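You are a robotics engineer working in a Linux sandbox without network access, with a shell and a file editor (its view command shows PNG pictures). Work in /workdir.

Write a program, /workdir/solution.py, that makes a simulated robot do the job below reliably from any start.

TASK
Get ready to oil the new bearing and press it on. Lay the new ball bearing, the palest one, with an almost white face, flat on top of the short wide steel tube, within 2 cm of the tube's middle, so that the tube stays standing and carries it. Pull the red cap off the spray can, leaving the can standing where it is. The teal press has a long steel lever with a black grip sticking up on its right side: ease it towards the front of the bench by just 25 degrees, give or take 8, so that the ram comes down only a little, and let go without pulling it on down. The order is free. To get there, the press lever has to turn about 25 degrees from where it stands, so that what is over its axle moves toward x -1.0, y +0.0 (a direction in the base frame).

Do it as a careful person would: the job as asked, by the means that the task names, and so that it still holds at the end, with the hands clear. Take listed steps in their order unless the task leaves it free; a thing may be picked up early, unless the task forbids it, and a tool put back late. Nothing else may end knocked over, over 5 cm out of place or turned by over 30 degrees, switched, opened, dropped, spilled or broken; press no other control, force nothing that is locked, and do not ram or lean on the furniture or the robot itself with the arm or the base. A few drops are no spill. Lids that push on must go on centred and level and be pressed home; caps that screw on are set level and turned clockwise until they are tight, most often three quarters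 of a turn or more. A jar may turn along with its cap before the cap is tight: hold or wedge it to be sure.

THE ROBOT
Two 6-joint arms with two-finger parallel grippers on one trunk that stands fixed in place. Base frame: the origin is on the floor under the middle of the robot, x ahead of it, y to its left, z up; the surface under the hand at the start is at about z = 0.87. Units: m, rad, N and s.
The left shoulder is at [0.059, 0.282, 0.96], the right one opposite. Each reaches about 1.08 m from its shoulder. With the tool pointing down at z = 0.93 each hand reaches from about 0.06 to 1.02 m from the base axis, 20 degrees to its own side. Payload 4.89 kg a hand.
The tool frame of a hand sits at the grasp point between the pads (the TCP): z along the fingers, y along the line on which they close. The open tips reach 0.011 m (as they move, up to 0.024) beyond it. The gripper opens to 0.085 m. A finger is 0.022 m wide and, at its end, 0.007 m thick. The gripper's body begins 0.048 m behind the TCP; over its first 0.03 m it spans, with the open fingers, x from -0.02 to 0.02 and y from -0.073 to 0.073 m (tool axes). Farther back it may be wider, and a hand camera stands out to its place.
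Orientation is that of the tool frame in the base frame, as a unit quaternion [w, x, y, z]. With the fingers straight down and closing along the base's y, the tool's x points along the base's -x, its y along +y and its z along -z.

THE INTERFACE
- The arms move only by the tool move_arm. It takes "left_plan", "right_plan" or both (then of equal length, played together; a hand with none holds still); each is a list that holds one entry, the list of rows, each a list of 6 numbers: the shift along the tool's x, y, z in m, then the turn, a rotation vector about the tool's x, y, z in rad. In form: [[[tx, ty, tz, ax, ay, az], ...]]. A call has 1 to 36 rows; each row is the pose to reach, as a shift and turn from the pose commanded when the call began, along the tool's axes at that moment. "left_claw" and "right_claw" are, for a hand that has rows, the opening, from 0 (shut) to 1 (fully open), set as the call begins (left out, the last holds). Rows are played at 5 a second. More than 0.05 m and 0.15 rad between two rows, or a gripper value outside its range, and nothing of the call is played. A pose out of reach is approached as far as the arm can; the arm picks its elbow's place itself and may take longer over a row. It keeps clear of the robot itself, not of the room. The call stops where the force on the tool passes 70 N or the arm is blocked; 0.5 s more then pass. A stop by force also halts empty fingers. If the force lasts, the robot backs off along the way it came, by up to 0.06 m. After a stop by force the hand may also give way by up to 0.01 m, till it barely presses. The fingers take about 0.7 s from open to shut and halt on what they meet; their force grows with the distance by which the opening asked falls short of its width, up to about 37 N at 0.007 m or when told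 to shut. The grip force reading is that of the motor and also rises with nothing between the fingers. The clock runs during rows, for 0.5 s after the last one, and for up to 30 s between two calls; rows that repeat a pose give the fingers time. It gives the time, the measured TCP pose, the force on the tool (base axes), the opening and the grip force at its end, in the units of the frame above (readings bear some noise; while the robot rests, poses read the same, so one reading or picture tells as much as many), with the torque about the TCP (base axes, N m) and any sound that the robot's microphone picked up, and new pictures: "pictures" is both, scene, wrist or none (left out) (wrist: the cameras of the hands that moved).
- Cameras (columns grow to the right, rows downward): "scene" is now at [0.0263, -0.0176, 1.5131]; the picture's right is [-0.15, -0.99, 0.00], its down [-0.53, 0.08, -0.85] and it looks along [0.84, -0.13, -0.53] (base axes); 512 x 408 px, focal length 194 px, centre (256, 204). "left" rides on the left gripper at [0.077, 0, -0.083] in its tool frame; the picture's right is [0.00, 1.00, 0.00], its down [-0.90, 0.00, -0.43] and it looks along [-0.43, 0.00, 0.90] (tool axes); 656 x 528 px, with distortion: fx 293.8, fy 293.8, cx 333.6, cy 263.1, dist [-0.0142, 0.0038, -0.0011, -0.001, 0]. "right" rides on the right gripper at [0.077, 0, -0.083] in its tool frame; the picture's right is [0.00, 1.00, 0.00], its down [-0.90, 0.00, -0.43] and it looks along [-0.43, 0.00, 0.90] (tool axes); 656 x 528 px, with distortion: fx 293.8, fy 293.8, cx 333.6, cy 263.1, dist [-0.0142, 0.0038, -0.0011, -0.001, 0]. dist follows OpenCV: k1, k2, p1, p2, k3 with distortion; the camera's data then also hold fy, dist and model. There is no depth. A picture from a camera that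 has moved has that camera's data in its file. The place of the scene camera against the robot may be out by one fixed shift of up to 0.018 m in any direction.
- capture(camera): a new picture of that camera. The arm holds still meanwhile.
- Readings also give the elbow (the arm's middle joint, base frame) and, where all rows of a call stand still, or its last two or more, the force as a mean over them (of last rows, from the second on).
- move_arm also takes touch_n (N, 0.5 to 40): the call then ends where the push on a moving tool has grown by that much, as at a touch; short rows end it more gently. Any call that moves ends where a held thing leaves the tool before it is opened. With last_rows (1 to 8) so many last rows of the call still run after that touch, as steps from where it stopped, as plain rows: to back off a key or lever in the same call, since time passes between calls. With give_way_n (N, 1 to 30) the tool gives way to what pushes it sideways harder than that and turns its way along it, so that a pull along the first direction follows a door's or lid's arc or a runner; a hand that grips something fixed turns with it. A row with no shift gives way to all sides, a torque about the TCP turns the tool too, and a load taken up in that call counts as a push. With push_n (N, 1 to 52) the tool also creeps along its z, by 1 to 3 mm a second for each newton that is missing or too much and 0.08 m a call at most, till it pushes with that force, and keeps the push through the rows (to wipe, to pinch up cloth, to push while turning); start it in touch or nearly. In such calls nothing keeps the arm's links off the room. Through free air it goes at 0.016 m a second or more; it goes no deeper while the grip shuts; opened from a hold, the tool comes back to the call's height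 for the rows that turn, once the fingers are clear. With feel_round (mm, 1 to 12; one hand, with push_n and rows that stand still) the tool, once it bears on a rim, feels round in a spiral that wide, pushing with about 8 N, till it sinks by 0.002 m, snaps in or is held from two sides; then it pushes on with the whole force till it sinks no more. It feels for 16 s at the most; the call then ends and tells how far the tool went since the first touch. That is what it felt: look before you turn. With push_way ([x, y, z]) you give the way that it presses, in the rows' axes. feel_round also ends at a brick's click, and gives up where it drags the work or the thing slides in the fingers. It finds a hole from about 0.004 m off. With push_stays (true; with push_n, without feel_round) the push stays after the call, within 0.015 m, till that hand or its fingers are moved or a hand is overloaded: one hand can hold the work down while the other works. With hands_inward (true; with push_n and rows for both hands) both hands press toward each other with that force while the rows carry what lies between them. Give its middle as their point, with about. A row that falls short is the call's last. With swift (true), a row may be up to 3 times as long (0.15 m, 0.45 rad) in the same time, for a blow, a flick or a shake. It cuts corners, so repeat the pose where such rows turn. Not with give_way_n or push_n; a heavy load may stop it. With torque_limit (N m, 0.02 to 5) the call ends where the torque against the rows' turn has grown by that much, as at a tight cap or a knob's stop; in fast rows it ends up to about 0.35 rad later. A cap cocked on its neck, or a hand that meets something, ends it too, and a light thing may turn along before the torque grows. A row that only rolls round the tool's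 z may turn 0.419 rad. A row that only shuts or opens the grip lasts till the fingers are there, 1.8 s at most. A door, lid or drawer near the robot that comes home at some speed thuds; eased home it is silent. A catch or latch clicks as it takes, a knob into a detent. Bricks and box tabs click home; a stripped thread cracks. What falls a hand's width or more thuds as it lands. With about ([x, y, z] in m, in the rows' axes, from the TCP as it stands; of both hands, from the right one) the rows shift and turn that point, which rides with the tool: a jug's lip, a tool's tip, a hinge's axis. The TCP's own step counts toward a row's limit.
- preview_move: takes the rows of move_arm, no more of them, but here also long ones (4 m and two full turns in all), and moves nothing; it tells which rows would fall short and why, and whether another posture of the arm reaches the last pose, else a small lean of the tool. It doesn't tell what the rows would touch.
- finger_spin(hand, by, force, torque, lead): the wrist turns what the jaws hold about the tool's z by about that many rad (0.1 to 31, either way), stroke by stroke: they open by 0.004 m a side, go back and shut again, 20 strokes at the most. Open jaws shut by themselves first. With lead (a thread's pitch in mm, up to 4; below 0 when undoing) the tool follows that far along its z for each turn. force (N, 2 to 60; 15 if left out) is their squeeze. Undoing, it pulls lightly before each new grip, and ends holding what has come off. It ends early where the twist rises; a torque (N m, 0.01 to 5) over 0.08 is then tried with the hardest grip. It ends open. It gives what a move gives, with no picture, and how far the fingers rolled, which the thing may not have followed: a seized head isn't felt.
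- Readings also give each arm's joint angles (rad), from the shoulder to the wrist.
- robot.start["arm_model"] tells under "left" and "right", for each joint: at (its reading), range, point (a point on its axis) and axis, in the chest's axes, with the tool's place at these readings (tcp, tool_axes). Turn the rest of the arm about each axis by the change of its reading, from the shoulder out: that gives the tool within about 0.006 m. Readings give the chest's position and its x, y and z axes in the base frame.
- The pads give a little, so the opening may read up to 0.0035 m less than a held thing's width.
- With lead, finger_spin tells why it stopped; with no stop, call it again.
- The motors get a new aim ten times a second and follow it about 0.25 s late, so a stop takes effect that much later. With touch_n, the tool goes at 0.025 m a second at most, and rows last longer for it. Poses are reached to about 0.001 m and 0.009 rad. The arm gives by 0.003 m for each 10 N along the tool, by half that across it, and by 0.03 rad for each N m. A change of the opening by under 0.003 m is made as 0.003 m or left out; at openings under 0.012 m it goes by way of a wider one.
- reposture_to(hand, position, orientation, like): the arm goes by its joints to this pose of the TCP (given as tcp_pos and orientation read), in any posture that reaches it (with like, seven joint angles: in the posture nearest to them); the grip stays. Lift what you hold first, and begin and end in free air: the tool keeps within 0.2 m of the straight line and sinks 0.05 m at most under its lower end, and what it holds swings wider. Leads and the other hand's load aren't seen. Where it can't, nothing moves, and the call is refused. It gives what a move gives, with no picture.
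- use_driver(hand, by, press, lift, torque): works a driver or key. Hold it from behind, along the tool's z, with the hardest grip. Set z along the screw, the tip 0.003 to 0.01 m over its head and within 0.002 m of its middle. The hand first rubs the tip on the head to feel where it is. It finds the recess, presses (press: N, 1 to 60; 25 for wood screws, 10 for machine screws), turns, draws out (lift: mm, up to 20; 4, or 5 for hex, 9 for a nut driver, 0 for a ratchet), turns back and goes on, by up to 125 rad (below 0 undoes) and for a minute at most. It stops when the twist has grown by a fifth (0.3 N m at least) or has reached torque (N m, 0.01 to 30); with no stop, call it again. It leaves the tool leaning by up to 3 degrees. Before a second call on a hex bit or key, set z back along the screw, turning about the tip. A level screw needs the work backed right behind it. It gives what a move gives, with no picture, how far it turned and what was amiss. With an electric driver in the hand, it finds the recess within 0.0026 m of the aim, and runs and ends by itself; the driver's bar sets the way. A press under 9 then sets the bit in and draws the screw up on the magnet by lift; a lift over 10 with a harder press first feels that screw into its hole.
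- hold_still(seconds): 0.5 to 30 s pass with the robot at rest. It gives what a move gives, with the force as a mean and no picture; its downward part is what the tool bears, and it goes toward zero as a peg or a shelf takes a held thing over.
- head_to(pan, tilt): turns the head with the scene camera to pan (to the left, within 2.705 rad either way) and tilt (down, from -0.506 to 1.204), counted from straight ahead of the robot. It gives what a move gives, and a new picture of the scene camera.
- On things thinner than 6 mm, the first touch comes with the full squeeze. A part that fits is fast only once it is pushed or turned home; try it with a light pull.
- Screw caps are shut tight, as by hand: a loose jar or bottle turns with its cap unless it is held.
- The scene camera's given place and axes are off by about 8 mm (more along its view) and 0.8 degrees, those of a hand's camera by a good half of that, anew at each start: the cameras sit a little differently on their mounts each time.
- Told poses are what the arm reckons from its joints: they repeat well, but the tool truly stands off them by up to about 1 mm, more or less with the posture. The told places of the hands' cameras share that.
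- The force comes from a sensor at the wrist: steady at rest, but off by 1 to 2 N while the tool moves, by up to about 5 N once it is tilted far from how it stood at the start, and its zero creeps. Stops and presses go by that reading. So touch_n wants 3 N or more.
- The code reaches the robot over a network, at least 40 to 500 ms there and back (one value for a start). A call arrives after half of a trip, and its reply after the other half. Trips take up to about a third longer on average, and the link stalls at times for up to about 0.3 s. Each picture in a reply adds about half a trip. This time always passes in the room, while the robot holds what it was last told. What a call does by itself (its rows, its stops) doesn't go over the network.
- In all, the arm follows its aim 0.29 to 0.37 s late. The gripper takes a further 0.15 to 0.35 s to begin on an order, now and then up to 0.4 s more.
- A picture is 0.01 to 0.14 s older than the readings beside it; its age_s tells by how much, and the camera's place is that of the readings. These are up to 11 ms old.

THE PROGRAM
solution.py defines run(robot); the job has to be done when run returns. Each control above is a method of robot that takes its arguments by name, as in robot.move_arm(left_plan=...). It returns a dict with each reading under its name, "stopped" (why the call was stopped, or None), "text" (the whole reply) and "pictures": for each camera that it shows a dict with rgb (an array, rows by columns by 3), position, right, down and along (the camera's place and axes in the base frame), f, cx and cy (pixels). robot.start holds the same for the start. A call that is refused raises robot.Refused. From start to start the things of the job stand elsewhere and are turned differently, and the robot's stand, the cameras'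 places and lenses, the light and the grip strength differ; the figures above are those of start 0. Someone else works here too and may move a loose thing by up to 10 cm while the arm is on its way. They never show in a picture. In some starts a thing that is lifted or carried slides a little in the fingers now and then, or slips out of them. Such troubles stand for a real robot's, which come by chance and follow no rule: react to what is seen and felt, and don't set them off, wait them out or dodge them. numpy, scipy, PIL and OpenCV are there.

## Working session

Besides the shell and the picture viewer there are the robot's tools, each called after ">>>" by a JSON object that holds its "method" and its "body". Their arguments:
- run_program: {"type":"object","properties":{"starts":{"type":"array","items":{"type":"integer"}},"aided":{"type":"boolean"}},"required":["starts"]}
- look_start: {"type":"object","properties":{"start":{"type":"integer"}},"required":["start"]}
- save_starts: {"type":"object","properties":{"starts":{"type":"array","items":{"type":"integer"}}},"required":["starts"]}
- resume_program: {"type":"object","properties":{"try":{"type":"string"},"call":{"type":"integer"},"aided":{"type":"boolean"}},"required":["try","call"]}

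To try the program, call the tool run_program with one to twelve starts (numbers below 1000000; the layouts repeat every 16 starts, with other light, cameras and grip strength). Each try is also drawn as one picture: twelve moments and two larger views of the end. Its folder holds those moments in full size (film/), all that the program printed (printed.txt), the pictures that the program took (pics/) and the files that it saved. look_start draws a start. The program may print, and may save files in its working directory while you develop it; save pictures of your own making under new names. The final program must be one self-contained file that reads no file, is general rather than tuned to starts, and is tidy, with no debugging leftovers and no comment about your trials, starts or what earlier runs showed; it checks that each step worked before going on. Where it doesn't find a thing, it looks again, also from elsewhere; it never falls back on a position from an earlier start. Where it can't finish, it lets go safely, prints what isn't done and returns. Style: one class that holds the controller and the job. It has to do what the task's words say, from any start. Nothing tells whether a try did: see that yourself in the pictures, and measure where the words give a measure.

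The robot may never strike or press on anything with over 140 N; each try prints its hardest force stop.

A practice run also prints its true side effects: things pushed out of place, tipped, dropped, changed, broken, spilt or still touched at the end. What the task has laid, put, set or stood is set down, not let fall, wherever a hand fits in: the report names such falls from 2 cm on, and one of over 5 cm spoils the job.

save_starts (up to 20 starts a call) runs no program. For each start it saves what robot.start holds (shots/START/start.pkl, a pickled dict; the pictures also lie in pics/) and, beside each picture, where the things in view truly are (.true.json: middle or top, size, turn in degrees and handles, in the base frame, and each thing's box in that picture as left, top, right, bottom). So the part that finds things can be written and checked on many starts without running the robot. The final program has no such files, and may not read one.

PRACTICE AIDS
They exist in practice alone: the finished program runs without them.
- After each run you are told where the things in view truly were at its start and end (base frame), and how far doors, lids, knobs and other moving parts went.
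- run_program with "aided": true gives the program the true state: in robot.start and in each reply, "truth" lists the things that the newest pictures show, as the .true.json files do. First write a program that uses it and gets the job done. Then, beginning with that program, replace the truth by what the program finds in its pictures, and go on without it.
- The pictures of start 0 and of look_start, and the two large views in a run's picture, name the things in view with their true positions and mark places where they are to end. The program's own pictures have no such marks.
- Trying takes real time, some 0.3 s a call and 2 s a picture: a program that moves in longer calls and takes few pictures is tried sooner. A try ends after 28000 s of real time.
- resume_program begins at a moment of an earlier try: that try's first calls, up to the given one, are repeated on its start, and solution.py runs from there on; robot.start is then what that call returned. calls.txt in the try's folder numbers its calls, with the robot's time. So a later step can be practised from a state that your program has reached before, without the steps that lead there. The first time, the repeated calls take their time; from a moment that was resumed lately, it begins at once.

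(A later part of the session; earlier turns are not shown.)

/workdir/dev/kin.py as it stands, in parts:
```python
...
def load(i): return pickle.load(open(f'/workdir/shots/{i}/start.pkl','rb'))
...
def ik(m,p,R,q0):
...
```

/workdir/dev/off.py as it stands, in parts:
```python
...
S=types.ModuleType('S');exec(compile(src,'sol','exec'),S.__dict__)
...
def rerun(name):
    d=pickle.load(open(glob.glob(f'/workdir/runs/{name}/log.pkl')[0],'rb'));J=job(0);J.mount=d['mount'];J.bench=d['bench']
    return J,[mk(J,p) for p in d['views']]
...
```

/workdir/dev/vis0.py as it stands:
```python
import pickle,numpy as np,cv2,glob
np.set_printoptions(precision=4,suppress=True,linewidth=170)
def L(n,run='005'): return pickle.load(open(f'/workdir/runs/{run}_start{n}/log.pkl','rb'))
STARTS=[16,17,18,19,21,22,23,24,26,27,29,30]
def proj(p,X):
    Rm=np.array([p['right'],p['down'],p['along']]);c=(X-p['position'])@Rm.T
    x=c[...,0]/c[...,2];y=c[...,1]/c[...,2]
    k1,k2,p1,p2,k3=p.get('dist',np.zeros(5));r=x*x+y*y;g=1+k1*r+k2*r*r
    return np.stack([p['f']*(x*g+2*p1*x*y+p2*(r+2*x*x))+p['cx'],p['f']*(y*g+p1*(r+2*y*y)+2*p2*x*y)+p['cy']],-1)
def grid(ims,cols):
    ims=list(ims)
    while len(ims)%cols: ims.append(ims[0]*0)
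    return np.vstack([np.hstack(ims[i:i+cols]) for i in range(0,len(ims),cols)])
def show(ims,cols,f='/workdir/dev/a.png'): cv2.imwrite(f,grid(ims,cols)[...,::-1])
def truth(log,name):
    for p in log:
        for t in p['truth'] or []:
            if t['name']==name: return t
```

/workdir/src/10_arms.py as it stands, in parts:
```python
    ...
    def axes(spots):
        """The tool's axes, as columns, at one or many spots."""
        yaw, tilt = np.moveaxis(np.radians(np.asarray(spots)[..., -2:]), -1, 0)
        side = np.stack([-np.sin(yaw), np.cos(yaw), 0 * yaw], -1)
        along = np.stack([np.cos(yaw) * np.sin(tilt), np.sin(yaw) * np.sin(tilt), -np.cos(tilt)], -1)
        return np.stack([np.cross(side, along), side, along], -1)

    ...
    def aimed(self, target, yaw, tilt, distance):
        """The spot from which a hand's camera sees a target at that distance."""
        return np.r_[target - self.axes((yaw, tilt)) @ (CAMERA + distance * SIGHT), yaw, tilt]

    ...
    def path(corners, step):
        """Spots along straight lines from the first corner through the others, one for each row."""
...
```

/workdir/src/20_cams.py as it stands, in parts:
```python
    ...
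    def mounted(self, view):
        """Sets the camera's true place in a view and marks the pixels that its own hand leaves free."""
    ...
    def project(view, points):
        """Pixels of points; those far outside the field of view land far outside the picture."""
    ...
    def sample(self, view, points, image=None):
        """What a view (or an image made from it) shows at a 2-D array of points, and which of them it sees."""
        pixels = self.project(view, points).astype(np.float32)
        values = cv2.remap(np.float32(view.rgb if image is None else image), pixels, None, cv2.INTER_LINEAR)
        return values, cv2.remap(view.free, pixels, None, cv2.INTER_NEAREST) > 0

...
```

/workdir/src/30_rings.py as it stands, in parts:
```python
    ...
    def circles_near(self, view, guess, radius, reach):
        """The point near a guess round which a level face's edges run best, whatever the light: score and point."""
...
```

```bash
cd /workdir && for s in 65 74; do echo == $s; awk '/find_new_bearing/{f=1} f' runs/010_start$s/log.txt | cut -c1-330 | head -48; done
```

```text
== 65
158.7 find_new_bearing [] -> [0.5882 0.4186 0.8883]
163.3 l n11 {'left_claw': 0.6470588235294117} [0.588, 0.4187, 1.1212] F [-0.3, -1.3, 0.3] [-0.1, -0.1, 0.1] gap 0.0556 0.0  
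165.2 l n6  [0.588, 0.4179, 0.9778] F [-0.3, -0.8, 0.7] [-0.3, 0.2, 0.2] gap 0.0556 0.1  
   view31 left
165.2 confirm [view31 bearing [0.5882 0.4186 0.8883] 0.0200] -> [0.5881 0.4185 0.8883]
166.8 l n4  [0.588, 0.4189, 0.9236] F [0.0, -0.7, 0.3] [-0.3, 0.0, 0.2] gap 0.0556 0.2  
   view32 left
166.8 confirm [view32 bearing [0.5881 0.4185 0.8883] 0.0080] -> [0.5885 0.4187 0.8883]
167.9 l n2  [0.5881, 0.4188, 0.9164] F [-0.4, -0.3, -0.1] [-0.2, 0.1, 0.3] gap 0.0556 0.0  
170.3 l n9 {'touch_n': 4} [0.5887, 0.4185, 0.8969] F [-0.3, -1.2, 0.9] [0.0, 0.0, 0.4] gap 0.0556 0.2 stopped in row 9 (left hand): the force on the tool changed by as much as was asked; the commanded pose now lies on the row's line, as far along as the tool got 
   TEXT time: 170.3 | left_tcp_pos: [0.5887, 0.4185, 0.8969] | left_orientation: [0.0, -0.131, 0.991, -0.001] | left_ft_force: [-0.3, -1.2, 0.9] | left_moment: [0.15, -0.04, 0.02] | left_finger_gap: 0.0556 | left_grip_force: 0.2 | left_joint angles: [-0.255, 0.23, 0.0, 1.981, 2.213
171.3 l n2  [0.5885, 0.4184, 0.9001] F [0.1, -0.7, -0.6] [-0.1, -0.3, 0.4] gap 0.0556 0.0  
173.4 l n1 {'left_claw': 0.0} [0.5884, 0.4186, 0.9003] F [0.4, -0.3, -0.4] [-0.2, -0.1, 0.4] gap 0.0348 33.7  
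173.4 way_to_tube [[arr(561, 561, 3) arr(561, 561) arr(561, 561) arr(561, 561) arr(561, 561)]] -> [[ 0.5884  0.4186  0.9659 14.932  -0.0298] [ 0.5884  0.4186  0.9659 45.      0.    ] [ 0.5754  0.3885  0.9259 45.      0.    ] [ 0.5604  0.3735  0.9259 45.      0.    ] [ 0.5454  0.3435  0.9259 45.      0.    ] [ 0.5304  0.3135  0.9
181.7 l n36  [0.4539, -0.1367, 0.9237] F [0.1, -0.8, -0.2] [-0.3, -0.1, 0.3] gap 0.0348 34.6  
183.7 l n7  [0.3464, -0.114, 0.9654] F [-0.4, -0.6, -0.2] [-0.2, 0.1, 0.5] gap 0.0348 34.5  
   view33 left
183.7 bearing_in_hand [view33] -> [-0.0009 -0.003  -0.0245]
186.1 l n8  [0.2932, -0.0581, 0.9505] F [0.1, -1.1, 0.2] [0.0, 0.2, 0.7] gap 0.0 28.0 stopped in row 8 (left hand): the held thing left the tool; the commanded pose is now the measured one 
   TEXT time: 186.1 | left_tcp_pos: [0.2932, -0.0581, 0.9505] | left_orientation: [0.003, -0.382, 0.924, 0.0] | left_ft_force: [0.1, -1.1, 0.2] | left_mean force: [-0.37, -0.74, -0.09] | left_moment: [0.17, -0.01, 0.01] | left_finger_gap: 0.0 | left_grip_force: 28.0 | left_joint angl
191.2 l n22  [0.42, 0.4999, 1.2208] F [-0.3, -1.2, 0.3] [-0.2, -0.3, 0.7] gap 0.0 28.3  
192.9 l n1 {'left_claw': 1.0} [0.4201, 0.4998, 1.2206] F [-0.2, -1.1, 0.3] [-0.5, -0.3, 0.6] gap 0.0853 0.2  
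197.3 l n19  [0.2568, -0.1241, 1.1581] F [0.0, -0.4, 0.4] [-0.3, -0.2, 0.4] gap 0.0853 0.1  
   view34 left
200.3 l n11  [0.358, -0.0604, 1.1647] F [0.0, -0.8, 0.3] [-0.3, -0.2, 0.2] gap 0.0853 0.1  
   view35 left
203.2 l n11  [0.2561, 0.0034, 1.1591] F [-0.1, -0.9, 0.2] [-0.3, -0.2, 0.5] gap 0.0853 0.0  
   view36 left
203.2 rings [[view34 view35 view36] [ 0.293  -0.0604  0.9109] 0.0600 0.9219 bearing] -> [[[ 0.2879 -0.0546  0.9213] 0.8734]]
203.2 bearing_is_laid [] -> True
207.1 l n14  [0.4185, 0.5001, 1.2193] F [-0.6, -1.1, -0.6] [-0.3, 0.1, 0.7] gap 0.0853 0.0  
== 74
181.0 find_new_bearing [] -> [0.5866 0.3708 0.8871]
187.2 l n11 {'left_claw': 0.6470588235294117} [0.5869, 0.3708, 1.1203] F [-0.2, 0.0, -0.1] [-0.2, -0.7, 0.0] gap 0.0548 0.0  
189.2 l n6  [0.5863, 0.3713, 0.9768] F [0.1, -0.6, 0.1] [0.3, -0.5, 0.0] gap 0.0548 0.1  
   view31 left
189.2 confirm [view31 bearing [0.5866 0.3708 0.8871] 0.0200] -> [0.5872 0.3711 0.8871]
191.5 l n4  [0.5876, 0.371, 0.922] F [0.5, 0.2, 1.1] [-0.2, -0.5, 0.2] gap 0.0548 0.1  
   view32 left
191.5 confirm [view32 bearing [0.5872 0.3711 0.8871] 0.0080] -> [0.5872 0.371  0.8871]
193.3 l n2  [0.5865, 0.3712, 0.9147] F [0.1, -0.2, 0.7] [-0.2, -0.5, 0.2] gap 0.0548 0.0  
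195.8 l n9 {'touch_n': 4} [0.5877, 0.3711, 0.8971] F [-0.2, 0.1, 1.3] [0.6, -0.8, 0.4] gap 0.0548 0.1 stopped in row 9 (left hand): the force on the tool changed by as much as was asked; the commanded pose now lies on the row's line, as far along as the tool got 
   TEXT time: 195.8 | left_tcp_pos: [0.5877, 0.3711, 0.8971] | left_orientation: [0.0, -0.129, 0.992, 0.0] | left_ft_force: [-0.2, 0.1, 1.3] | left_moment: [-0.03, 0.03, 0.04] | left_finger_gap: 0.0548 | left_grip_force: 0.1 | left_joint angles: [-0.164, 0.234, 0.0, 1.979, 2.213, 1
197.1 l n2  [0.5869, 0.3714, 0.8999] F [0.9, -0.5, -0.1] [0.6, -0.4, 0.3] gap 0.0548 0.1  
199.4 l n1 {'left_claw': 0.0} [0.5869, 0.3713, 0.9001] F [-0.1, -0.3, 0.2] [0.6, -0.5, 0.4] gap 0.0348 31.2  
199.4 way_to_tube [[arr(561, 561, 3) arr(561, 561) arr(561, 561) arr(561, 561) arr(561, 561)]] -> [[ 0.5869  0.3713  0.9651 15.4011 -0.4542] [ 0.5869  0.3713  0.9651 90.      0.    ] [ 0.5699  0.3929  0.9251 90.      0.    ] [ 0.5399  0.4079  0.9251 90.      0.    ] [ 0.5249  0.4079  0.9251 90.      0.    ] [ 0.4949  0.3929  0.9
208.0 l n36  [0.4784, -0.0125, 0.9636] F [-0.3, 0.3, -0.4] [0.0, -0.5, 0.2] gap 0.0348 30.5  
210.1 l n6  [0.3887, -0.0346, 0.966] F [0.2, -0.9, -0.2] [-0.1, 0.1, 0.3] gap 0.0348 30.8  
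   view33 left
210.1 bearing_in_hand [view33] -> [-0.0001 -0.0039 -0.0245]
213.0 l n8  [0.3124, -0.0307, 0.9494] F [0.4, -0.2, 0.4] [0.0, 0.0, 0.4] gap 0.0 24.2 stopped in row 8 (left hand): the held thing left the tool; the commanded pose is now the measured one 
   TEXT time: 213.0 | left_tcp_pos: [0.3124, -0.0307, 0.9494] | left_orientation: [-0.003, 0.708, -0.706, 0.001] | left_ft_force: [0.4, -0.2, 0.4] | left_mean force: [0.17, -0.26, 0.42] | left_moment: [0.05, 0.05, 0.01] | left_finger_gap: 0.0 | left_grip_force: 24.2 | left_joint angl
218.1 l n21  [0.4201, 0.5004, 1.2196] F [0.2, -1.3, 0.3] [0.3, -0.2, 0.0] gap 0.0 24.4  
220.2 l n1 {'left_claw': 1.0} [0.4204, 0.5003, 1.2191] F [-0.6, -0.8, 0.2] [0.1, -0.2, 0.5] gap 0.0853 0.0  
224.8 l n18  [0.2658, -0.0967, 1.1584] F [-0.7, -0.2, 0.5] [0.1, -0.1, 0.1] gap 0.0853 0.1  
   view34 left
228.4 l n11  [0.3697, -0.0341, 1.1643] F [0.0, -0.3, 1.1] [0.3, -0.5, 0.2] gap 0.0853 0.0  
   view35 left
232.0 l n11  [0.2683, 0.0284, 1.158] F [-0.1, -0.8, 0.4] [0.5, 0.1, 0.1] gap 0.0853 0.0  
   view36 left
232.0 rings [[view34 view35 view36] [ 0.3127 -0.0344  0.9101] 0.0600 0.9211 bearing] -> [[[ 0.2987 -0.028   0.9205] 0.8291]]
232.0 rings [[view34 view35 view36] [ 0.3127 -0.0344  0.9099] 0.3500 0.9134 tube] -> []
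238.4 l n18  [0.3285, 0.0428, 1.1584] F [-0.9, -0.3, 0.6] [0.1, -0.2, 0.0] gap 0.0853 0.1  
   view37 left
241.9 l n11  [0.4306, 0.1061, 1.1633] F [-0.5, -1.0, 0.0] [0.5, 0.1, 0.6] gap 0.0853 0.1  
   view38 left
245.7 l n12  [0.3285, 0.1687, 1.1583] F [0.1, -0.6, -0.1] [0.3, -0.3, 0.4] gap 0.0853 0.1  
   view39 left
245.7 rings [[view34 view35 view36 view37 view38 view39] [ 0.3127 -0.0344  0.9101] 0.0600 0.9211 bearing] -> [[[ 0.2983 -0.028   0.9211] 0.8307]]
245.7 rings [[view34 view35 view36 view37 view38 view39] [0.3727 0.1056 0.9099] 0.3500 0.9134 tube] -> []
252.7 l n18  [0.3276, -0.2374, 1.1597] F [0.3, -0.5, 0.2] [0.3, 0.3, -0.3] gap 0.0853 0.1  
   view40 left
256.3 l n11  [0.4302, -0.1747, 1.1642] F [-0.6, -1.0, 0.6] [0.3, -0.2, 0.2] gap 0.0853 0.0  
   view41 left
259.9 l n11  [0.3281, -0.1102, 1.1581] F [0.6, -0.5, 0.6] [0.5, 0.0, 0.2] gap 0.0853 0.1  
   view42 left
259.9 rings [[view34 view35 view36 view37 view38 view39 view40 view41 view42] [ 0.3127 -0.0344  0.9101] 0.0600 0.9211 bearing] -> [[[ 0.2983 -0.028   0.9211] 0.8307]]
259.9 rings [[view34 view35 view36 view37 view38 view39 view40 view41 view42] [ 0.3727 -0.1744  0.9099] 0.3500 0.9134 tube] -> []
268.6 l n18  [0.2561, 0.002, 1.159] F [0.2, -0.8, 0.6] [0.6, -0.1, 0.0] gap 0.0853 0.1  
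   view43 left
```

```bash
cd /workdir && for s in 66; do echo == $s; awk '/find_new_bearing/{f=1} f' runs/010_start$s/log.txt | cut -c1-330 | head -70; done
```

```text
== 66
179.5 find_new_bearing [] -> [0.5906 0.3706 0.8875]
185.7 l n11 {'left_claw': 0.6470588235294117} [0.5905, 0.3706, 1.1196] F [0.6, 0.1, -0.4] [-0.7, -0.5, 0.4] gap 0.0548 0.1  
187.8 l n6  [0.591, 0.3714, 0.9778] F [0.3, 0.5, 0.1] [0.0, -0.6, 0.1] gap 0.0548 0.0  
   view31 left
187.8 confirm [view31 bearing [0.5906 0.3706 0.8875] 0.0200] -> [0.5905 0.3713 0.8875]
190.0 l n4  [0.5909, 0.3712, 0.9226] F [0.0, 0.7, -0.1] [-0.4, -0.3, 0.2] gap 0.0548 0.2  
   view32 left
190.0 confirm [view32 bearing [0.5905 0.3713 0.8875] 0.0080] -> [0.5905 0.3711 0.8875]
191.9 l n2  [0.5901, 0.3712, 0.9153] F [0.1, 0.3, 0.4] [-0.6, -0.4, 0.4] gap 0.0548 0.0  
194.5 l n9 {'touch_n': 4} [0.5908, 0.3707, 0.898] F [0.5, 0.1, 0.9] [-0.5, 0.0, 0.1] gap 0.0548 0.4 stopped in row 8 (left hand): the force on the tool changed by as much as was asked; the commanded pose now lies on the row's line, as far along as the tool got 
   TEXT time: 194.5 | left_tcp_pos: [0.5908, 0.3707, 0.898] | left_orientation: [0.0, -0.129, 0.992, -0.002] | left_ft_force: [0.5, 0.1, 0.9] | left_moment: [-0.02, 0.08, 0.01] | left_finger_gap: 0.0548 | left_grip_force: 0.4 | left_joint angles: [-0.164, 0.239, 0.0, 1.969, 2.208, 
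195.8 l n2  [0.591, 0.3711, 0.9013] F [0.5, 0.1, 0.0] [-0.4, 0.1, 0.2] gap 0.0548 0.0  
198.1 l n1 {'left_claw': 0.0} [0.5909, 0.3711, 0.9015] F [0.4, 0.1, -0.4] [-0.6, 0.0, 0.2] gap 0.0349 39.5  
198.1 way_to_tube [[arr(561, 561, 3) arr(561, 561) arr(561, 561) arr(561, 561) arr(561, 561)]] -> [[ 0.5909  0.3711  0.9656 14.9471  0.1435] [  0.5909   0.3711   0.9656 -45.       0.    ] [  0.5801   0.3673   0.9656 -45.       0.    ] [  0.5651   0.3673   0.9656 -45.       0.    ] [  0.5351   0.3523   0.9649 -45.       0.    ] [
203.1 l n30  [0.433, 0.2834, 0.9255] F [0.5, 0.7, -0.4] [-0.6, 0.3, 0.8] gap 0.0141 2.1 stopped in row 19 (left hand): the held thing left the tool; the commanded pose is now the measured one 
   TEXT time: 203.1 | left_tcp_pos: [0.433, 0.2834, 0.9255] | left_orientation: [-0.001, 0.381, 0.925, 0.0] | left_ft_force: [0.5, 0.7, -0.4] | left_moment: [-0.11, 0.09, 0.0] | left_finger_gap: 0.0141 | left_grip_force: 2.1 | left_joint angles: [0.009, -0.129, 0.0, 2.276, 2.147, 1
206.8 l n14  [0.4197, 0.4994, 1.2206] F [1.3, -0.1, -0.4] [-0.9, 0.4, 0.4] gap 0.0 29.8  
209.3 l n1 {'left_claw': 1.0} [0.4198, 0.4992, 1.2203] F [1.0, 0.2, -0.4] [-0.7, 0.5, 0.5] gap 0.0853 0.0  
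213.4 l n16  [0.3132, -0.0289, 1.1613] F [0.6, 0.5, -0.8] [-0.6, -0.3, 0.3] gap 0.0853 0.0  
   view33 left
217.0 l n11  [0.4174, 0.0343, 1.1644] F [0.5, 0.4, -0.5] [-0.4, -0.2, 0.0] gap 0.0853 0.1  
   view34 left
220.6 l n11  [0.3157, 0.0967, 1.1589] F [0.5, -0.7, -0.3] [-0.6, -0.7, 0.5] gap 0.0853 0.0  
   view35 left
220.6 rings [[view33 view34 view35] [0.3596 0.0341 0.9106] 0.0600 0.9216 bearing] -> []
220.6 rings [[view33 view34 view35] [0.3596 0.0341 0.9104] 0.3500 0.9139 tube] -> [[[0.3597 0.0339 0.9111] 0.8979]]
220.6 bearing_is_laid [] -> False
227.0 l n18  [0.3882, 0.221, 1.1191] F [0.4, 0.0, 0.0] [-0.5, -0.7, 0.4] gap 0.0853 0.1  
   view36 left
230.6 l n11  [0.4907, 0.2838, 1.1243] F [0.3, -0.2, -0.4] [-0.4, 0.3, 0.5] gap 0.0853 0.1  
   view37 left
234.2 l n11  [0.3888, 0.3455, 1.1193] F [1.4, -0.5, -0.1] [-0.7, 0.0, 1.0] gap 0.0853 0.0  
   view38 left
234.2 rings [[view36 view37 view38] [0.433  0.2834 0.8704] 0.2500 0.8849 bearing] -> [[[0.474  0.3269 0.8809] 0.9022] [[0.6424 0.4589 0.8869] 0.6801]]
234.2 paleness [[view36 view37 view38] [0.474  0.3269 0.8809]] -> [5.4001 5.1711 5.3491]
234.2 find_new_bearing [] -> [0.474  0.3269 0.8809]
240.4 l n11 {'left_claw': 0.6470588235294117} [0.4743, 0.3272, 1.1195] F [1.1, 0.1, -0.3] [-0.7, -0.1, 0.2] gap 0.0552 0.0  
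242.7 l n6  [0.4737, 0.327, 0.9713] F [0.6, 0.2, 0.5] [-0.6, 0.1, 0.3] gap 0.0552 0.1  
   view39 left
242.7 confirm [view39 bearing [0.474  0.3269 0.8809] 0.0200] -> [0.4741 0.3277 0.8809]
244.9 l n4  [0.4739, 0.3272, 0.9155] F [0.8, 0.3, -0.3] [-0.3, 0.0, 0.3] gap 0.0552 0.0  
   view40 left
244.9 confirm [view40 bearing [0.4741 0.3277 0.8809] 0.0080] -> [0.474  0.3277 0.8809]
246.8 l n2  [0.474, 0.3282, 0.9091] F [0.6, 0.2, 0.3] [-0.3, -0.2, 0.4] gap 0.0552 0.0  
249.4 l n9 {'touch_n': 4} [0.474, 0.3275, 0.8905] F [0.8, 0.8, 0.5] [-0.6, -0.2, 0.5] gap 0.0552 0.1 stopped in row 9 (left hand): the force on the tool changed by as much as was asked; the commanded pose now lies on the row's line, as far along as the tool got 
   TEXT time: 249.4 | left_tcp_pos: [0.474, 0.3275, 0.8905] | left_orientation: [0.0, -0.13, 0.992, 0.001] | left_ft_force: [0.8, 0.8, 0.5] | left_moment: [-0.13, 0.09, 0.0] | left_finger_gap: 0.0552 | left_grip_force: 0.1 | left_joint angles: [-0.101, 0.007, 0.0, 2.264, 2.269, 1.5
250.7 l n2  [0.4739, 0.3275, 0.8935] F [1.0, 0.4, -0.6] [-0.5, -0.2, 0.4] gap 0.0552 0.1  
253.0 l n1 {'left_claw': 0.0} [0.4738, 0.3275, 0.8938] F [0.8, 0.0, -0.3] [-0.5, -0.4, 0.6] gap 0.0349 39.1  
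253.0 way_to_tube [[arr(561, 561, 3) arr(561, 561) arr(561, 561) arr(561, 561) arr(561, 561)]] -> [[ 0.4738  0.3275  0.9661 15.4013  0.0154] [  0.4738   0.3275   0.9661 -45.       0.    ] [  0.4468   0.3154   0.9261 -45.       0.    ] [  0.4318   0.2854   0.9261 -45.       0.    ] [  0.4318   0.2704   0.9261 -45.       0.    ] [
259.7 l n27  [0.4121, 0.0879, 0.9668] F [0.6, 0.8, -0.4] [-0.8, -0.1, 0.9] gap 0.0349 39.4  
   view41 left
259.7 bearing_in_hand [view41] -> [ 0.0014  0.0021 -0.0245]
262.8 l n8  [0.3592, 0.0325, 0.9508] F [1.0, 0.4, -0.8] [-0.8, 0.1, 0.9] gap 0.0349 39.2  
265.2 l n9 {'touch_n': 3} [0.3594, 0.032, 0.9339] F [0.9, 0.5, 0.8] [-0.9, 0.1, 1.0] gap 0.0349 39.1 stopped in row 8 (left hand): the force on the tool changed by as much as was asked; the commanded pose now lies on the row's line, as far along as the tool got 
   TEXT time: 265.2 | left_tcp_pos: [0.3594, 0.032, 0.9339] | left_orientation: [-0.002, 0.384, 0.923, 0.003] | left_ft_force: [0.9, 0.5, 0.8] | left_moment: [-0.07, 0.14, 0.01] | left_finger_gap: 0.0349 | left_grip_force: 39.1 | left_joint angles: [0.639, 0.094, 0.0, 2.032, 2.121,
266.8 l n1 {'left_claw': 0.6341176470588236} [0.3594, 0.0319, 0.9338] F [0.8, 0.3, -0.4] [-0.8, 0.0, 1.0] gap 0.054 0.1  
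271.5 l n19  [0.4185, 0.5008, 1.2203] F [0.5, -0.2, -0.2] [-1.2, 0.3, 0.9] gap 0.054 0.1  
273.3 l n1 {'left_claw': 1.0} [0.4189, 0.5007, 1.2198] F [0.0, 0.2, -0.3] [-1.0, 0.1, 0.8] gap 0.0853 0.1  
277.4 l n16  [0.3182, -0.0291, 1.1599] F [0.8, 0.7, -0.1] [-0.4, 0.0, 0.5] gap 0.0853 0.2  
   view42 left
281.0 l n11  [0.4184, 0.0346, 1.1641] F [0.7, 0.3, -0.4] [-0.5, 0.0, 0.6] gap 0.0853 0.0  
   view43 left
284.7 l n11  [0.3163, 0.0975, 1.1586] F [0.9, 0.8, -0.1] [-1.0, -0.3, 0.5] gap 0.0853 0.1  
   view44 left
284.7 rings [[view42 view43 view44] [0.3607 0.0344 0.9111] 0.0600 0.9221 bearing] -> [[[0.3599 0.0352 0.9206] 0.8759]]
284.7 bearing_is_laid [] -> True
288.5 l n11  [0.4201, 0.4996, 1.2207] F [0.6, -0.5, -0.4] [-0.6, -0.1, 0.3] gap 0.0853 0.0  
```

```bash
cd /workdir && cat dev/off.py && cat > dev/w1.py <<'E'
import sys,glob,pickle
sys.path.insert(0,'dev')
from off import *
import os
for d in sorted(glob.glob('runs/00[6-9]*')+glob.glob('runs/01*')):
    L=open(d+'/log.txt').read().split('\n')
    ns=[int(l.split('[view')[1].split(']')[0].split()[0]) for l in L if ' bearing_in_hand ' in l]
    if not ns: continue
    J,V=rerun(os.path.basename(d))
    out=[]
    for n in ns:
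        v=V[n]; p,ax=v.tool
        s,top=J.circles_near(v,p+0.0135*ax[:,2],0.0175,0.012)
        out.append((n,round(float(s),2),(1000*(top-p)@ax).round(1)[:2].tolist()))
    print(d,out)
E
python dev/w1.py
```

```text
import sys,glob,types,pickle,time,json
import numpy as np,cv2
from scipy.spatial.transform import Rotation as Rot
np.set_printoptions(precision=4,suppress=True,linewidth=170)
src=''.join(open(f).read() for f in sorted(glob.glob('/workdir/src/*.py')))
S=types.ModuleType('S');exec(compile(src,'sol','exec'),S.__dict__)
from vis0 import L,STARTS,show,truth,grid
class Fake:
    Refused=ValueError
    def __init__(s,n=0): s.start=pickle.load(open(f'/workdir/shots/{n%16}/start.pkl','rb'))
def job(n=0): return S.BenchJob(Fake(n))
def mk(J,p):
    J.pose=lambda h:p['tool'];J.gap=lambda h:p.get('gap',.085)
    v=J.view(p['cam'],p);v.tag=p.get('tag');del J.pose,J.gap
    return v
def ready(n):
    J=job(n);C=pickle.load(open('/workdir/dev/cal.pkl','rb'))
    for h in('left','right'): J.mount[h]=C[n,h]
    log=L(n);return J,[mk(J,p) for p in log if p['cam']!='scene'],log
def rerun(name):
    d=pickle.load(open(glob.glob(f'/workdir/runs/{name}/log.pkl')[0],'rb'));J=job(0);J.mount=d['mount'];J.bench=d['bench']
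    return J,[mk(J,p) for p in d['views']]
def sel(V,cam,*tags): return [v for v in V if v.hand==cam and v.tag in tags]
def layout(i):
    T={}
    for c in('scene','left','right'):
        for t in json.load(open(f'/workdir/shots/{i%16}/pics/000_{c}.true.json'))['things']: T[t['name']]=t
    return T
runs/006_start32 [(35, 0.94, [-0.7, 0.7])]
runs/006_start34 [(33, 0.93, [-0.5, 1.8])]
runs/006_start46 [(33, 0.94, [3.3, 0.5])]
runs/007_start33 [(33, 0.96, [0.5, -0.3])]
runs/007_start35 [(33, 0.95, [-2.5, 0.7])]
runs/007_start36 [(33, 0.96, [-1.1, 0.6])]
runs/007_start37 [(33, 0.92, [-0.8, -0.2])]
runs/007_start38 [(33, 0.96, [-2.5, 0.6])]
runs/007_start39 [(33, 0.95, [-2.6, -0.9])]
runs/007_start41 [(33, 0.95, [-0.9, 1.6])]
runs/007_start42 [(36, 0.94, [-0.7, -0.7])]
runs/007_start43 [(41, 0.87, [0.3, 1.3])]
runs/007_start44 [(33, 0.96, [0.3, 0.3])]
runs/007_start45 [(33, 0.9, [-0.5, 0.3])]
runs/008_start47 [(33, 0.95, [-1.7, -0.5])]
runs/008_start48 [(42, 0.96, [-0.8, -0.2])]
runs/008_start49 [(33, 0.97, [-1.5, -0.3])]
runs/008_start50 [(33, 0.93, [-0.4, 0.2])]
runs/008_start51 [(33, 0.93, [-2.6, 0.3])]
runs/008_start52 [(33, 0.96, [-1.0, 0.2])]
runs/008_start53 [(33, 0.92, [-1.1, 0.6])]
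runs/008_start54 [(33, 0.97, [-1.3, 1.3])]
runs/008_start55 [(33, 0.96, [3.0, -0.8])]
runs/008_start56 [(33, 0.88, [3.3, 1.3])]
runs/008_start58 [(33, 0.81, [5.2, -0.5]), (42, 0.95, [2.0, -0.9])]
runs/008_start62 [(33, 0.96, [-0.4, -0.8])]
runs/009_start33 [(19, 0.85, [-1.2, -0.8]), (20, 0.84, [-1.8, -0.0]), (21, 0.83, [1.1, -0.6])]
runs/009_start36 [(19, 0.79, [-0.7, 0.7]), (20, 0.79, [-0.7, 0.7]), (21, 0.79, [1.2, 0.8]), (22, 0.96, [1.0, 1.2])]
runs/009_start48 [(28, 0.8, [-0.4, -0.1]), (29, 0.8, [2.8, -0.2]), (30, 0.81, [1.5, -0.5]), (39, 0.95, [-0.4, -0.1]), (40, 0.95, [0.5, -0.3]), (41, 0.95, [0.5, -0.3]), (42, 0.96, [1.0, -0.2])]
runs/010_start64 [(35, 0.93, [-1.2, -1.0])]
runs/010_start65 [(33, 0.97, [2.8, -1.6])]
runs/010_start66 [(41, 0.87, [0.6, 2.5])]
runs/010_start69 [(33, 0.91, [3.7, -0.4])]
runs/010_start70 [(33, 0.91, [0.0, 1.8])]
runs/010_start72 [(33, 0.77, [0.6, 0.6])]
runs/010_start74 [(33, 0.8, [3.9, 0.0])]
runs/010_start78 [(33, 0.96, [-1.3, -1.3])]
runs/010_start79 [(33, 0.95, [1.7, -0.0])]
```

```bash
cd /workdir && cat > dev/w2.py <<'E'
import sys
sys.path.insert(0,'dev')
from off import *
ims=[]
for name,n in [('010_start65',33),('010_start74',33),('010_start69',33),('010_start72',33),('010_start78',33),('008_start58',33),('010_start66',41),('010_start79',33)]:
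    J,V=rerun(name); v=V[n]; p,ax=v.tool
    c=J.project(v,p+0.0135*ax[:,2]).astype(int)
    im=v.rgb[c[1]-90:c[1]+90,c[0]-110:c[0]+110].clip(0,255).astype(np.uint8)
    im=cv2.resize(im,None,fx=2,fy=2,interpolation=cv2.INTER_CUBIC)
    cv2.putText(im,name,(5,20),0,.6,(255,255,0),2); ims.append(im)
cv2.imwrite('dev/a.png',np.vstack([np.hstack(ims[:4]),np.hstack(ims[4:])])[...,::-1])
E
python dev/w2.py
```

```text
(no output)
```

View /workdir/dev/a.png

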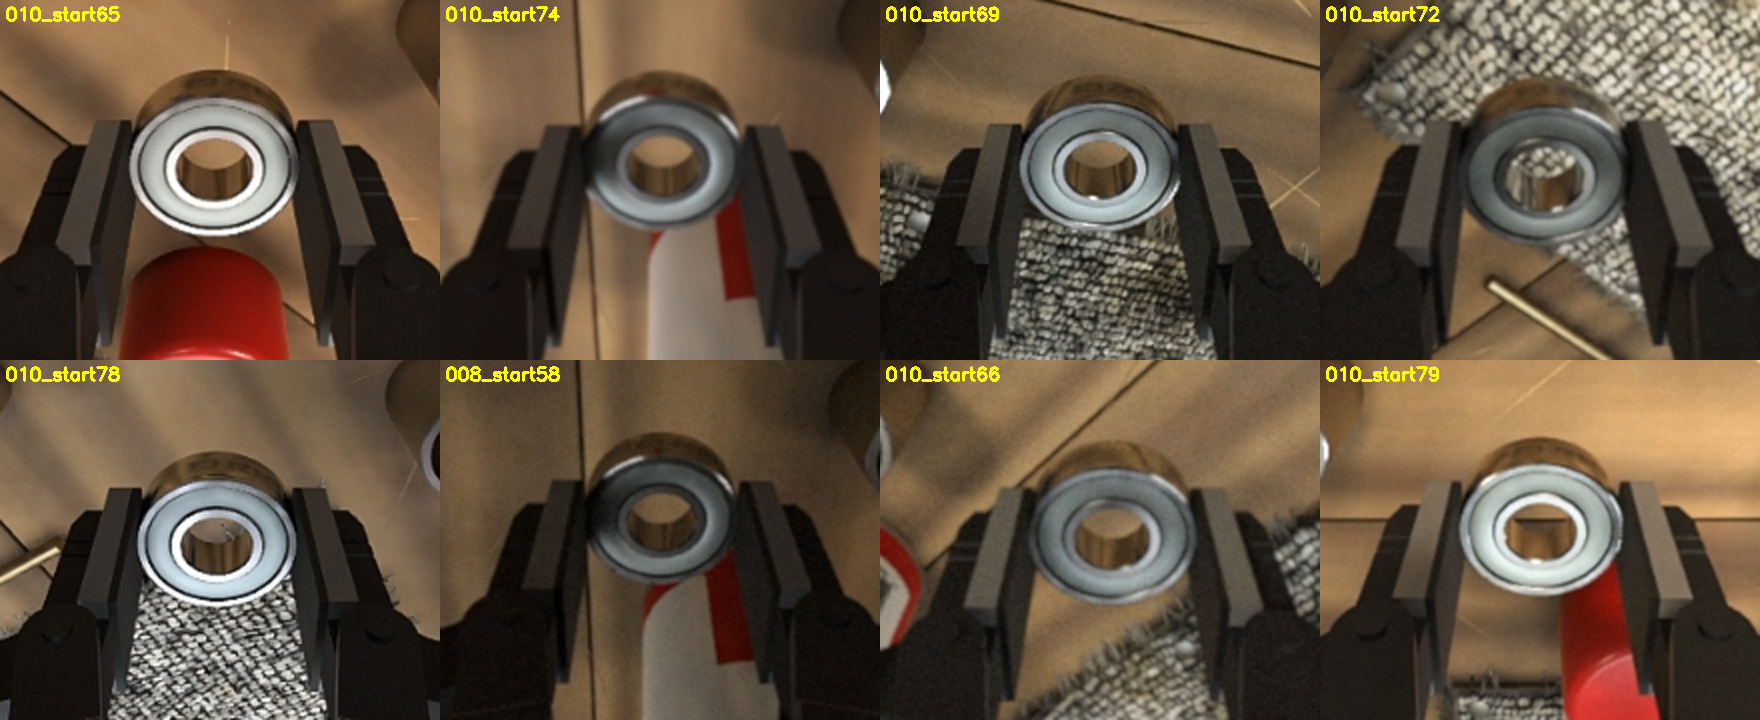

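```bash
cd /workdir && grep -n "" runs/010_start64/log.txt | sed -n '14,75p' | cut -c1-260; sed -n 1,60p dev/kin.py
```

```text
14:   view7 right
15:12.0 calibrate [[view0 view2 view4 view6] [0.66 0.36]] -> 0.8769
16:12.0 calibrate [[view1 view3 view5 view7] [ 0.56 -0.04]] -> 0.8767
17:18.3 r n15  [0.4202, -0.5205, 1.2195] F [-0.4, -0.4, -0.4] [0.0, 0.6, 0.6] gap 0.0852 0.1  
18:20.9 l n8  [0.4205, 0.4991, 1.2204] F [-0.2, -0.1, -0.3] [-0.2, 0.3, -0.5] gap 0.0852 0.0  
19:24.8 r n14  [0.4357, -0.0635, 1.2953] F [-0.1, -0.2, -0.2] [-0.4, 0.7, 0.2] gap 0.0852 0.0  
20:   view8 right
21:28.2 r n11  [0.5156, -0.0135, 1.2982] F [-0.4, 0.1, -0.2] [-0.3, -0.2, -0.7] gap 0.0852 0.0  
22:   view9 right
23:32.4 r n13  [0.4359, 0.0628, 1.2936] F [-0.3, -0.2, -0.1] [0.4, 0.6, -0.5] gap 0.0852 0.1  
24:   view10 right
25:32.4 rings [[view8 view9 view10] [0.48   0.     1.0458] 0.3500 0.9133 tube] -> [[[0.3665 0.0003 0.9107] 0.9113]]
26:32.4 rings [[view8 view9 view10] [0.48   0.     1.0458] 0.3000 1.0493 cap] -> [[[0.5115 0.1102 1.0443] 0.9688]]
27:32.4 cap_is_off [] -> False
28:40.5 r n20  [0.5115, 0.1101, 1.1444] F [0.2, -0.1, 0.2] [-0.4, 0.5, 0.1] gap 0.0852 0.0  
29:   view11 right
30:40.5 confirm [view11 cap [0.5115 0.1102 1.0443] 0.0300] -> [0.5116 0.1104 1.0443]
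31:46.4 l n21  [0.5724, 0.2788, 1.1201] F [0.6, -1.7, 0.3] [0.7, -0.2, -0.1] gap 0.0852 0.1  
32:   view12 right
33:46.4 confirm [view12 cap [0.5116 0.1104 1.0443] 0.0300] -> [0.5116 0.1104 1.0443]
34:49.3 l n6  [0.5529, 0.2237, 0.9904] F [1.0, -1.9, 0.1] [-0.2, -0.2, -0.4] gap 0.0852 0.0  
35:   view13 right
36:49.3 confirm [view13 cap [0.5116 0.1104 1.0443] 0.0100] -> [0.5116 0.1105 1.0443]
37:51.8 l n4  [0.5348, 0.1756, 0.9607] F [0.9, -1.4, -0.2] [-0.2, 0.0, -0.5] gap 0.0852 0.0  
38:   view14 right
39:51.8 confirm [view14 cap [0.5116 0.1105 1.0443] 0.0100] -> [0.5116 0.1106 1.0443]
40:56.5 l n4 {'touch_n': 5} [0.5134, 0.1155, 0.9595] F [0.9, -1.6, 0.3] [0.1, -0.3, -0.5] gap 0.0852 0.1  
41:58.8 l n1 {'left_claw': 0.0} [0.5135, 0.1155, 0.9595] F [1.3, -1.6, 0.3] [0.1, -0.1, -0.5] gap 0.0656 32.4  
42:   view15 right
43:58.8 confirm [view15 cap [0.5116 0.1106 1.0443] 0.0100] -> [0.5118 0.1107 1.0443]
44:58.8 hold_can [] -> -110
45:58.8 way_for_cap [[ 0.5118  0.1107  1.0263 70.      0.    ] [arr(441, 441, 3) arr(441, 441) arr(441, 441) arr(441, 441) arr(441, 441)]] -> [[ 0.5118  0.1107  1.0813 70.      0.    ] [ 0.5808  0.0065  1.0813 70.      0.    ] [ 0.6015 -0.0248  0.9258 70.     
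46:61.3 r n4  [0.5118, 0.1114, 1.077] F [1.2, -1.1, 0.6] [-0.3, 0.0, 0.5] gap 0.0852 0.1  
47:64.8 r n4 {'touch_n': 5} [0.5125, 0.1107, 1.0256] F [1.0, -1.3, 0.3] [0.2, 0.6, 0.3] gap 0.0852 0.1  
48:67.2 r n1 {'right_claw': 0.0} [0.5121, 0.1107, 1.0261] F [1.8, -1.9, -0.3] [-1.6, 0.7, -0.4] gap 0.0652 33.0  
49:70.6 r n12  [0.5122, 0.1106, 1.0442] F [0.8, -1.0, -0.3] [-0.1, 0.1, -1.1] gap 0.0652 32.9  ['heard: pop']
50:75.4 r n19  [0.6011, -0.0248, 0.9259] F [0.5, -1.2, 0.1] [-0.3, 0.3, -0.4] gap 0.0652 32.6  
51:78.3 r n15 {'touch_n': 3} [0.6014, -0.0247, 0.9032] F [0.7, -0.9, 0.2] [0.1, 0.3, 0.6] gap 0.0652 32.9 stopped in row 10 (right hand): the force on the tool changed by as much as was asked; the commanded pose now lies on the row's line, as far along as the 
52:   TEXT time: 78.3 | left_tcp_pos: [0.5136, 0.1156, 0.9595] | left_orientation: [0.309, 0.69, 0.485, -0.439] | left_ft_force: [0.7, -0.9, 0.2] | left_moment: [0.03, 0.04, -0.11] | left_finger_gap: 0.0656 | left_grip_force: 32.1 | left_joint angles: [-0.068,
53:79.9 r n1 {'right_claw': 0.9905882352941175} [0.6014, -0.0247, 0.9032] F [0.7, -1.3, 0.2] [-0.3, 0.3, 0.1] gap 0.084 0.0  
54:81.2 l n6 {'touch_n': 3} [0.5136, 0.1157, 0.9595] F [0.7, -1.6, 0.5] [-0.1, 0.1, 0.5] gap 0.0656 32.5 stopped in row 2 (left hand): the force on the tool changed by as much as was asked; the commanded pose now lies on the row's line, as far along as the too
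55:   TEXT time: 81.2 | left_tcp_pos: [0.5136, 0.1157, 0.9595] | left_orientation: [0.309, 0.69, 0.484, -0.44] | left_ft_force: [0.7, -1.6, 0.5] | left_moment: [0.02, 0.06, -0.13] | left_finger_gap: 0.0656 | left_grip_force: 32.5 | left_joint angles: [-0.068, 
56:86.6 r n22  [0.4192, -0.52, 1.2198] F [0.7, -1.4, 0.1] [-0.6, 0.8, -0.1] gap 0.084 0.1  
57:88.3 l n1 {'left_claw': 0.9952941176470589} [0.5136, 0.1158, 0.9595] F [0.4, -1.6, 0.2] [-0.3, 0.9, -0.2] gap 0.0848 0.0  
58:94.7 l n27  [0.4199, 0.4993, 1.2201] F [-0.2, -0.3, -0.1] [0.1, -0.8, -0.4] gap 0.0848 0.0  
59:99.1 r n17  [0.4674, 0.0478, 1.2955] F [0.0, 0.0, -0.3] [-0.3, 0.5, -0.3] gap 0.084 0.2  
60:   view16 right
61:101.8 r n11  [0.5085, 0.0732, 1.297] F [0.1, 0.4, 0.2] [0.3, 0.2, -0.3] gap 0.084 0.0  
62:101.8 cap_is_off [] RAISED RuntimeError('the right hand does not get to [0.57, 0.11, 1.3, 0.0, -22.0]')
63:106.3 r n16  [0.4174, -0.5203, 1.2207] F [0.0, -0.3, -0.1] [-0.1, 0.0, -0.7] gap 0.084 0.0  
64:110.7 r n17  [0.4687, 0.0476, 1.2958] F [0.0, 0.1, 0.2] [0.6, 0.3, -0.1] gap 0.084 0.0  
65:   view17 right
66:113.3 r n11  [0.5095, 0.0731, 1.2968] F [-0.5, 0.2, 0.2] [0.1, 0.6, -0.4] gap 0.084 0.0  
67:113.3 cap_is_off [] RAISED RuntimeError('the right hand does not get to [0.57, 0.11, 1.3, 0.0, -22.0]')
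68:117.7 r n16  [0.4189, -0.5212, 1.2233] F [0.1, 0.6, -0.5] [0.3, 0.6, -0.7] gap 0.084 0.1  
69:122.1 r n17  [0.4659, 0.0481, 1.2935] F [-0.2, 0.4, -0.2] [-0.7, 0.9, 0.6] gap 0.084 0.1  
70:   view18 right
71:124.9 r n11  [0.5086, 0.0735, 1.2952] F [-0.3, 0.2, 0.2] [0.1, -0.5, 0.4] gap 0.084 0.0  
72:124.9 cap_is_off [] RAISED RuntimeError('the right hand does not get to [0.57, 0.11, 1.3, 0.0, -22.0]')
73:129.2 r n16  [0.4201, -0.52, 1.2204] F [-0.2, 0.0, 0.0] [-0.2, 1.0, -0.4] gap 0.084 0.1  
74:133.7 r n17  [0.4676, 0.0476, 1.2931] F [0.0, 0.1, -0.1] [0.1, -0.2, -0.2] gap 0.084 0.1  
75:   view19 right
import pickle, numpy as np
from scipy.spatial.transform import Rotation as Rot
def quat(q): return Rot.from_quat([q[1],q[2],q[3],q[0]]).as_matrix()
def load(i): return pickle.load(open(f'/workdir/shots/{i}/start.pkl','rb'))
def fk(m,q,chest=np.array([0,0,.96])):
    R=np.eye(3);t=np.zeros(3);pts=[];axs=[]
    for j in range(7):
        p=np.array(m['point'][j]);a=np.array(m['axis'][j],float)
        pts.append(R@p+t+chest);axs.append(R@a)
        if a.any():
            Rj=Rot.from_rotvec(a/np.linalg.norm(a)*(q[j]-m['at'][j])).as_matrix()
            t=t+R@(p-Rj@p);R=R@Rj
    return R@np.array(m['tcp'])+t+chest,R@np.array(m['tool_axes']).T,np.array(pts),np.array(axs)
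def ik(m,p,R,q0):
    q=np.array(q0,float);rg=np.array(m['range'])
    for _ in range(150):
        pp,RR,pts,axs=fk(m,q)
        e=np.r_[p-pp,.3*Rot.from_matrix(R@RR.T).as_rotvec()]
        if np.linalg.norm(e)<2e-4:return q
        J=np.vstack([np.cross(axs,pp-pts).T,.3*axs.T])
        d=J.T@np.linalg.solve(J@J.T+1e-4*np.eye(6),e)
        q=np.clip(q+d*min(1,.3/np.abs(d).max()),rg[:,0],rg[:,1])
    return None
def aim(z,xh):
    z=np.array(z,float);z/=np.linalg.norm(z);x=np.array(xh,float);x-=z*(x@z);x/=np.linalg.norm(x)
    return np.c_[x,np.cross(z,x),z]
if __name__=='__main__':
    np.set_printoptions(precision=3,suppress=True,linewidth=150)
    for i in range(16):
        s=load(i);o=[]
        for h in('left','right'):
            R=quat(s[h+'_orientation']);p=s['pictures'][h]
            o+=[R.T@(p['position']-s[h+'_tcp_pos']),R.T@p['along'],p['cx'],p['cy']]
        print(i,*o)
    s=load(0);m=s['arm_model']['right']
    for P in([.962,-.428,1.505],[.912,-.478,1.505],[.82,-.428,1.52],[.7,-.428,1.5]):
      for pitch in(-20,0,20):
        for xh in([0,0,-1],[0,0,1],[0,.17,1],[0,-.17,1]):
            a=np.radians(pitch);R=aim([np.cos(a),0,np.sin(a)],xh)
            sols=set()
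            for seed in([0,.3,0,.8,2.6,1.57,0],[0,.3,0,.8,2.6,1.57,2.8],[0,.3,0,.8,2.6,1.57,-2.8],[0,.3,0,.8,-.5,-1.57,0]):
                q=ik(m,np.array(P),R,seed)
                if q is not None: sols.add(tuple(q.round(2).tolist()))
            print(P,pitch,xh,sols)
```

```bash
cd /workdir && cat > dev/w3.py <<'E'
import sys
sys.path.insert(0,'dev')
from off import *
import kin
J,V=rerun('010_start64')
m=kin.load(0)['arm_model']['right']
v0=V[8]; p0,a0=v0.tool
rel=(v0.told_at-p0)@a0; relax=v0.told_axes@a0
def fake(spot):
    import copy
    v=copy.copy(v0); ax=J.axes(spot); v.tool=(spot[:3],ax); v.told_at=spot[:3]+ax@rel; v.told_axes=relax@ax.T
    return J.mounted(v)
turn=np.linspace(0,6.28,12)
for zaim in (0.176,0.13,0.10,0.06):
    print('aim',zaim)
    vs=[fake(J.aimed(np.r_[0.48,0,0.87+zaim],*s,0.36)) for s in S.SLANTS]
    for y in np.arange(0.25,-0.21,-0.05):
        row='';r2=''
        for x in np.arange(0.15,0.66,0.05):
            ring=(np.r_[x,y,1.046]+0.035*np.stack([np.cos(turn),np.sin(turn),0*turn],-1))[None]
            row+=str(sum(J.sample(v,ring)[1].mean()>0.8 for v in vs))
            ok=sum(kin.ik(m,sp[:3],J.axes(sp),[0.5,0.2,0,1.2,1.4,1.571,0]) is not None for sp in [J.aimed(np.r_[max(x,.3),y,0.87+zaim],*s,0.36) for s in S.SLANTS])
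            r2+=str(ok)
        print(f'{y:5.2f}',row,' reach',r2)
E
python dev/w3.py
```

```text
aim 0.176
 0.25 01221111322  reach 11111111000
 0.20 01221123222  reach 11111111100
 0.15 01222233222  reach 22221111110
 0.10 01233333322  reach 33332211111
 0.05 01333333333  reach 33333222111
 0.00 02333333331  reach 33333322211
-0.05 01333333332  reach 33333332221
-0.10 01233333322  reach 33333332222
-0.15 01222333222  reach 33333333222
-0.20 01221123222  reach 33333333222
aim 0.13
 0.25 00111111311  reach 11111111100
 0.20 00121122222  reach 11111111110
 0.15 00121223222  reach 33332211111
 0.10 00123233222  reach 33333222111
 0.05 00233333331  reach 33333322211
 0.00 02233333311  reach 33333332222
-0.05 01233333331  reach 33333333222
-0.10 00123333222  reach 33333333222
-0.15 00121223222  reach 33333333322
-0.20 00121123222  reach 33333333322
aim 0.1
 0.25 00111111211  reach 11111111110
 0.20 00121112222  reach 33332111111
 0.15 00121223222  reach 33333221111
 0.10 00123223222  reach 33333322211
 0.05 00233333321  reach 33333332221
 0.00 00233333311  reach 33333333222
-0.05 00233333321  reach 33333333222
-0.10 00123233221  reach 33333333322
-0.15 00121223222  reach 33333333322
-0.20 00111112222  reach 33333333332
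aim 0.06
 0.25 00000000000  reach 33331111111
 0.20 00001112210  reach 33333221111
 0.15 00011222222  reach 33333322111
 0.10 00012223221  reach 33333332221
 0.05 00023333200  reach 33333333222
 0.00 00023333210  reach 33333333322
-0.05 00023233200  reach 33333333322
-0.10 00012223220  reach 33333333332
-0.15 00011223222  reach 33333333332
-0.20 00001112210  reach 33333333332
```

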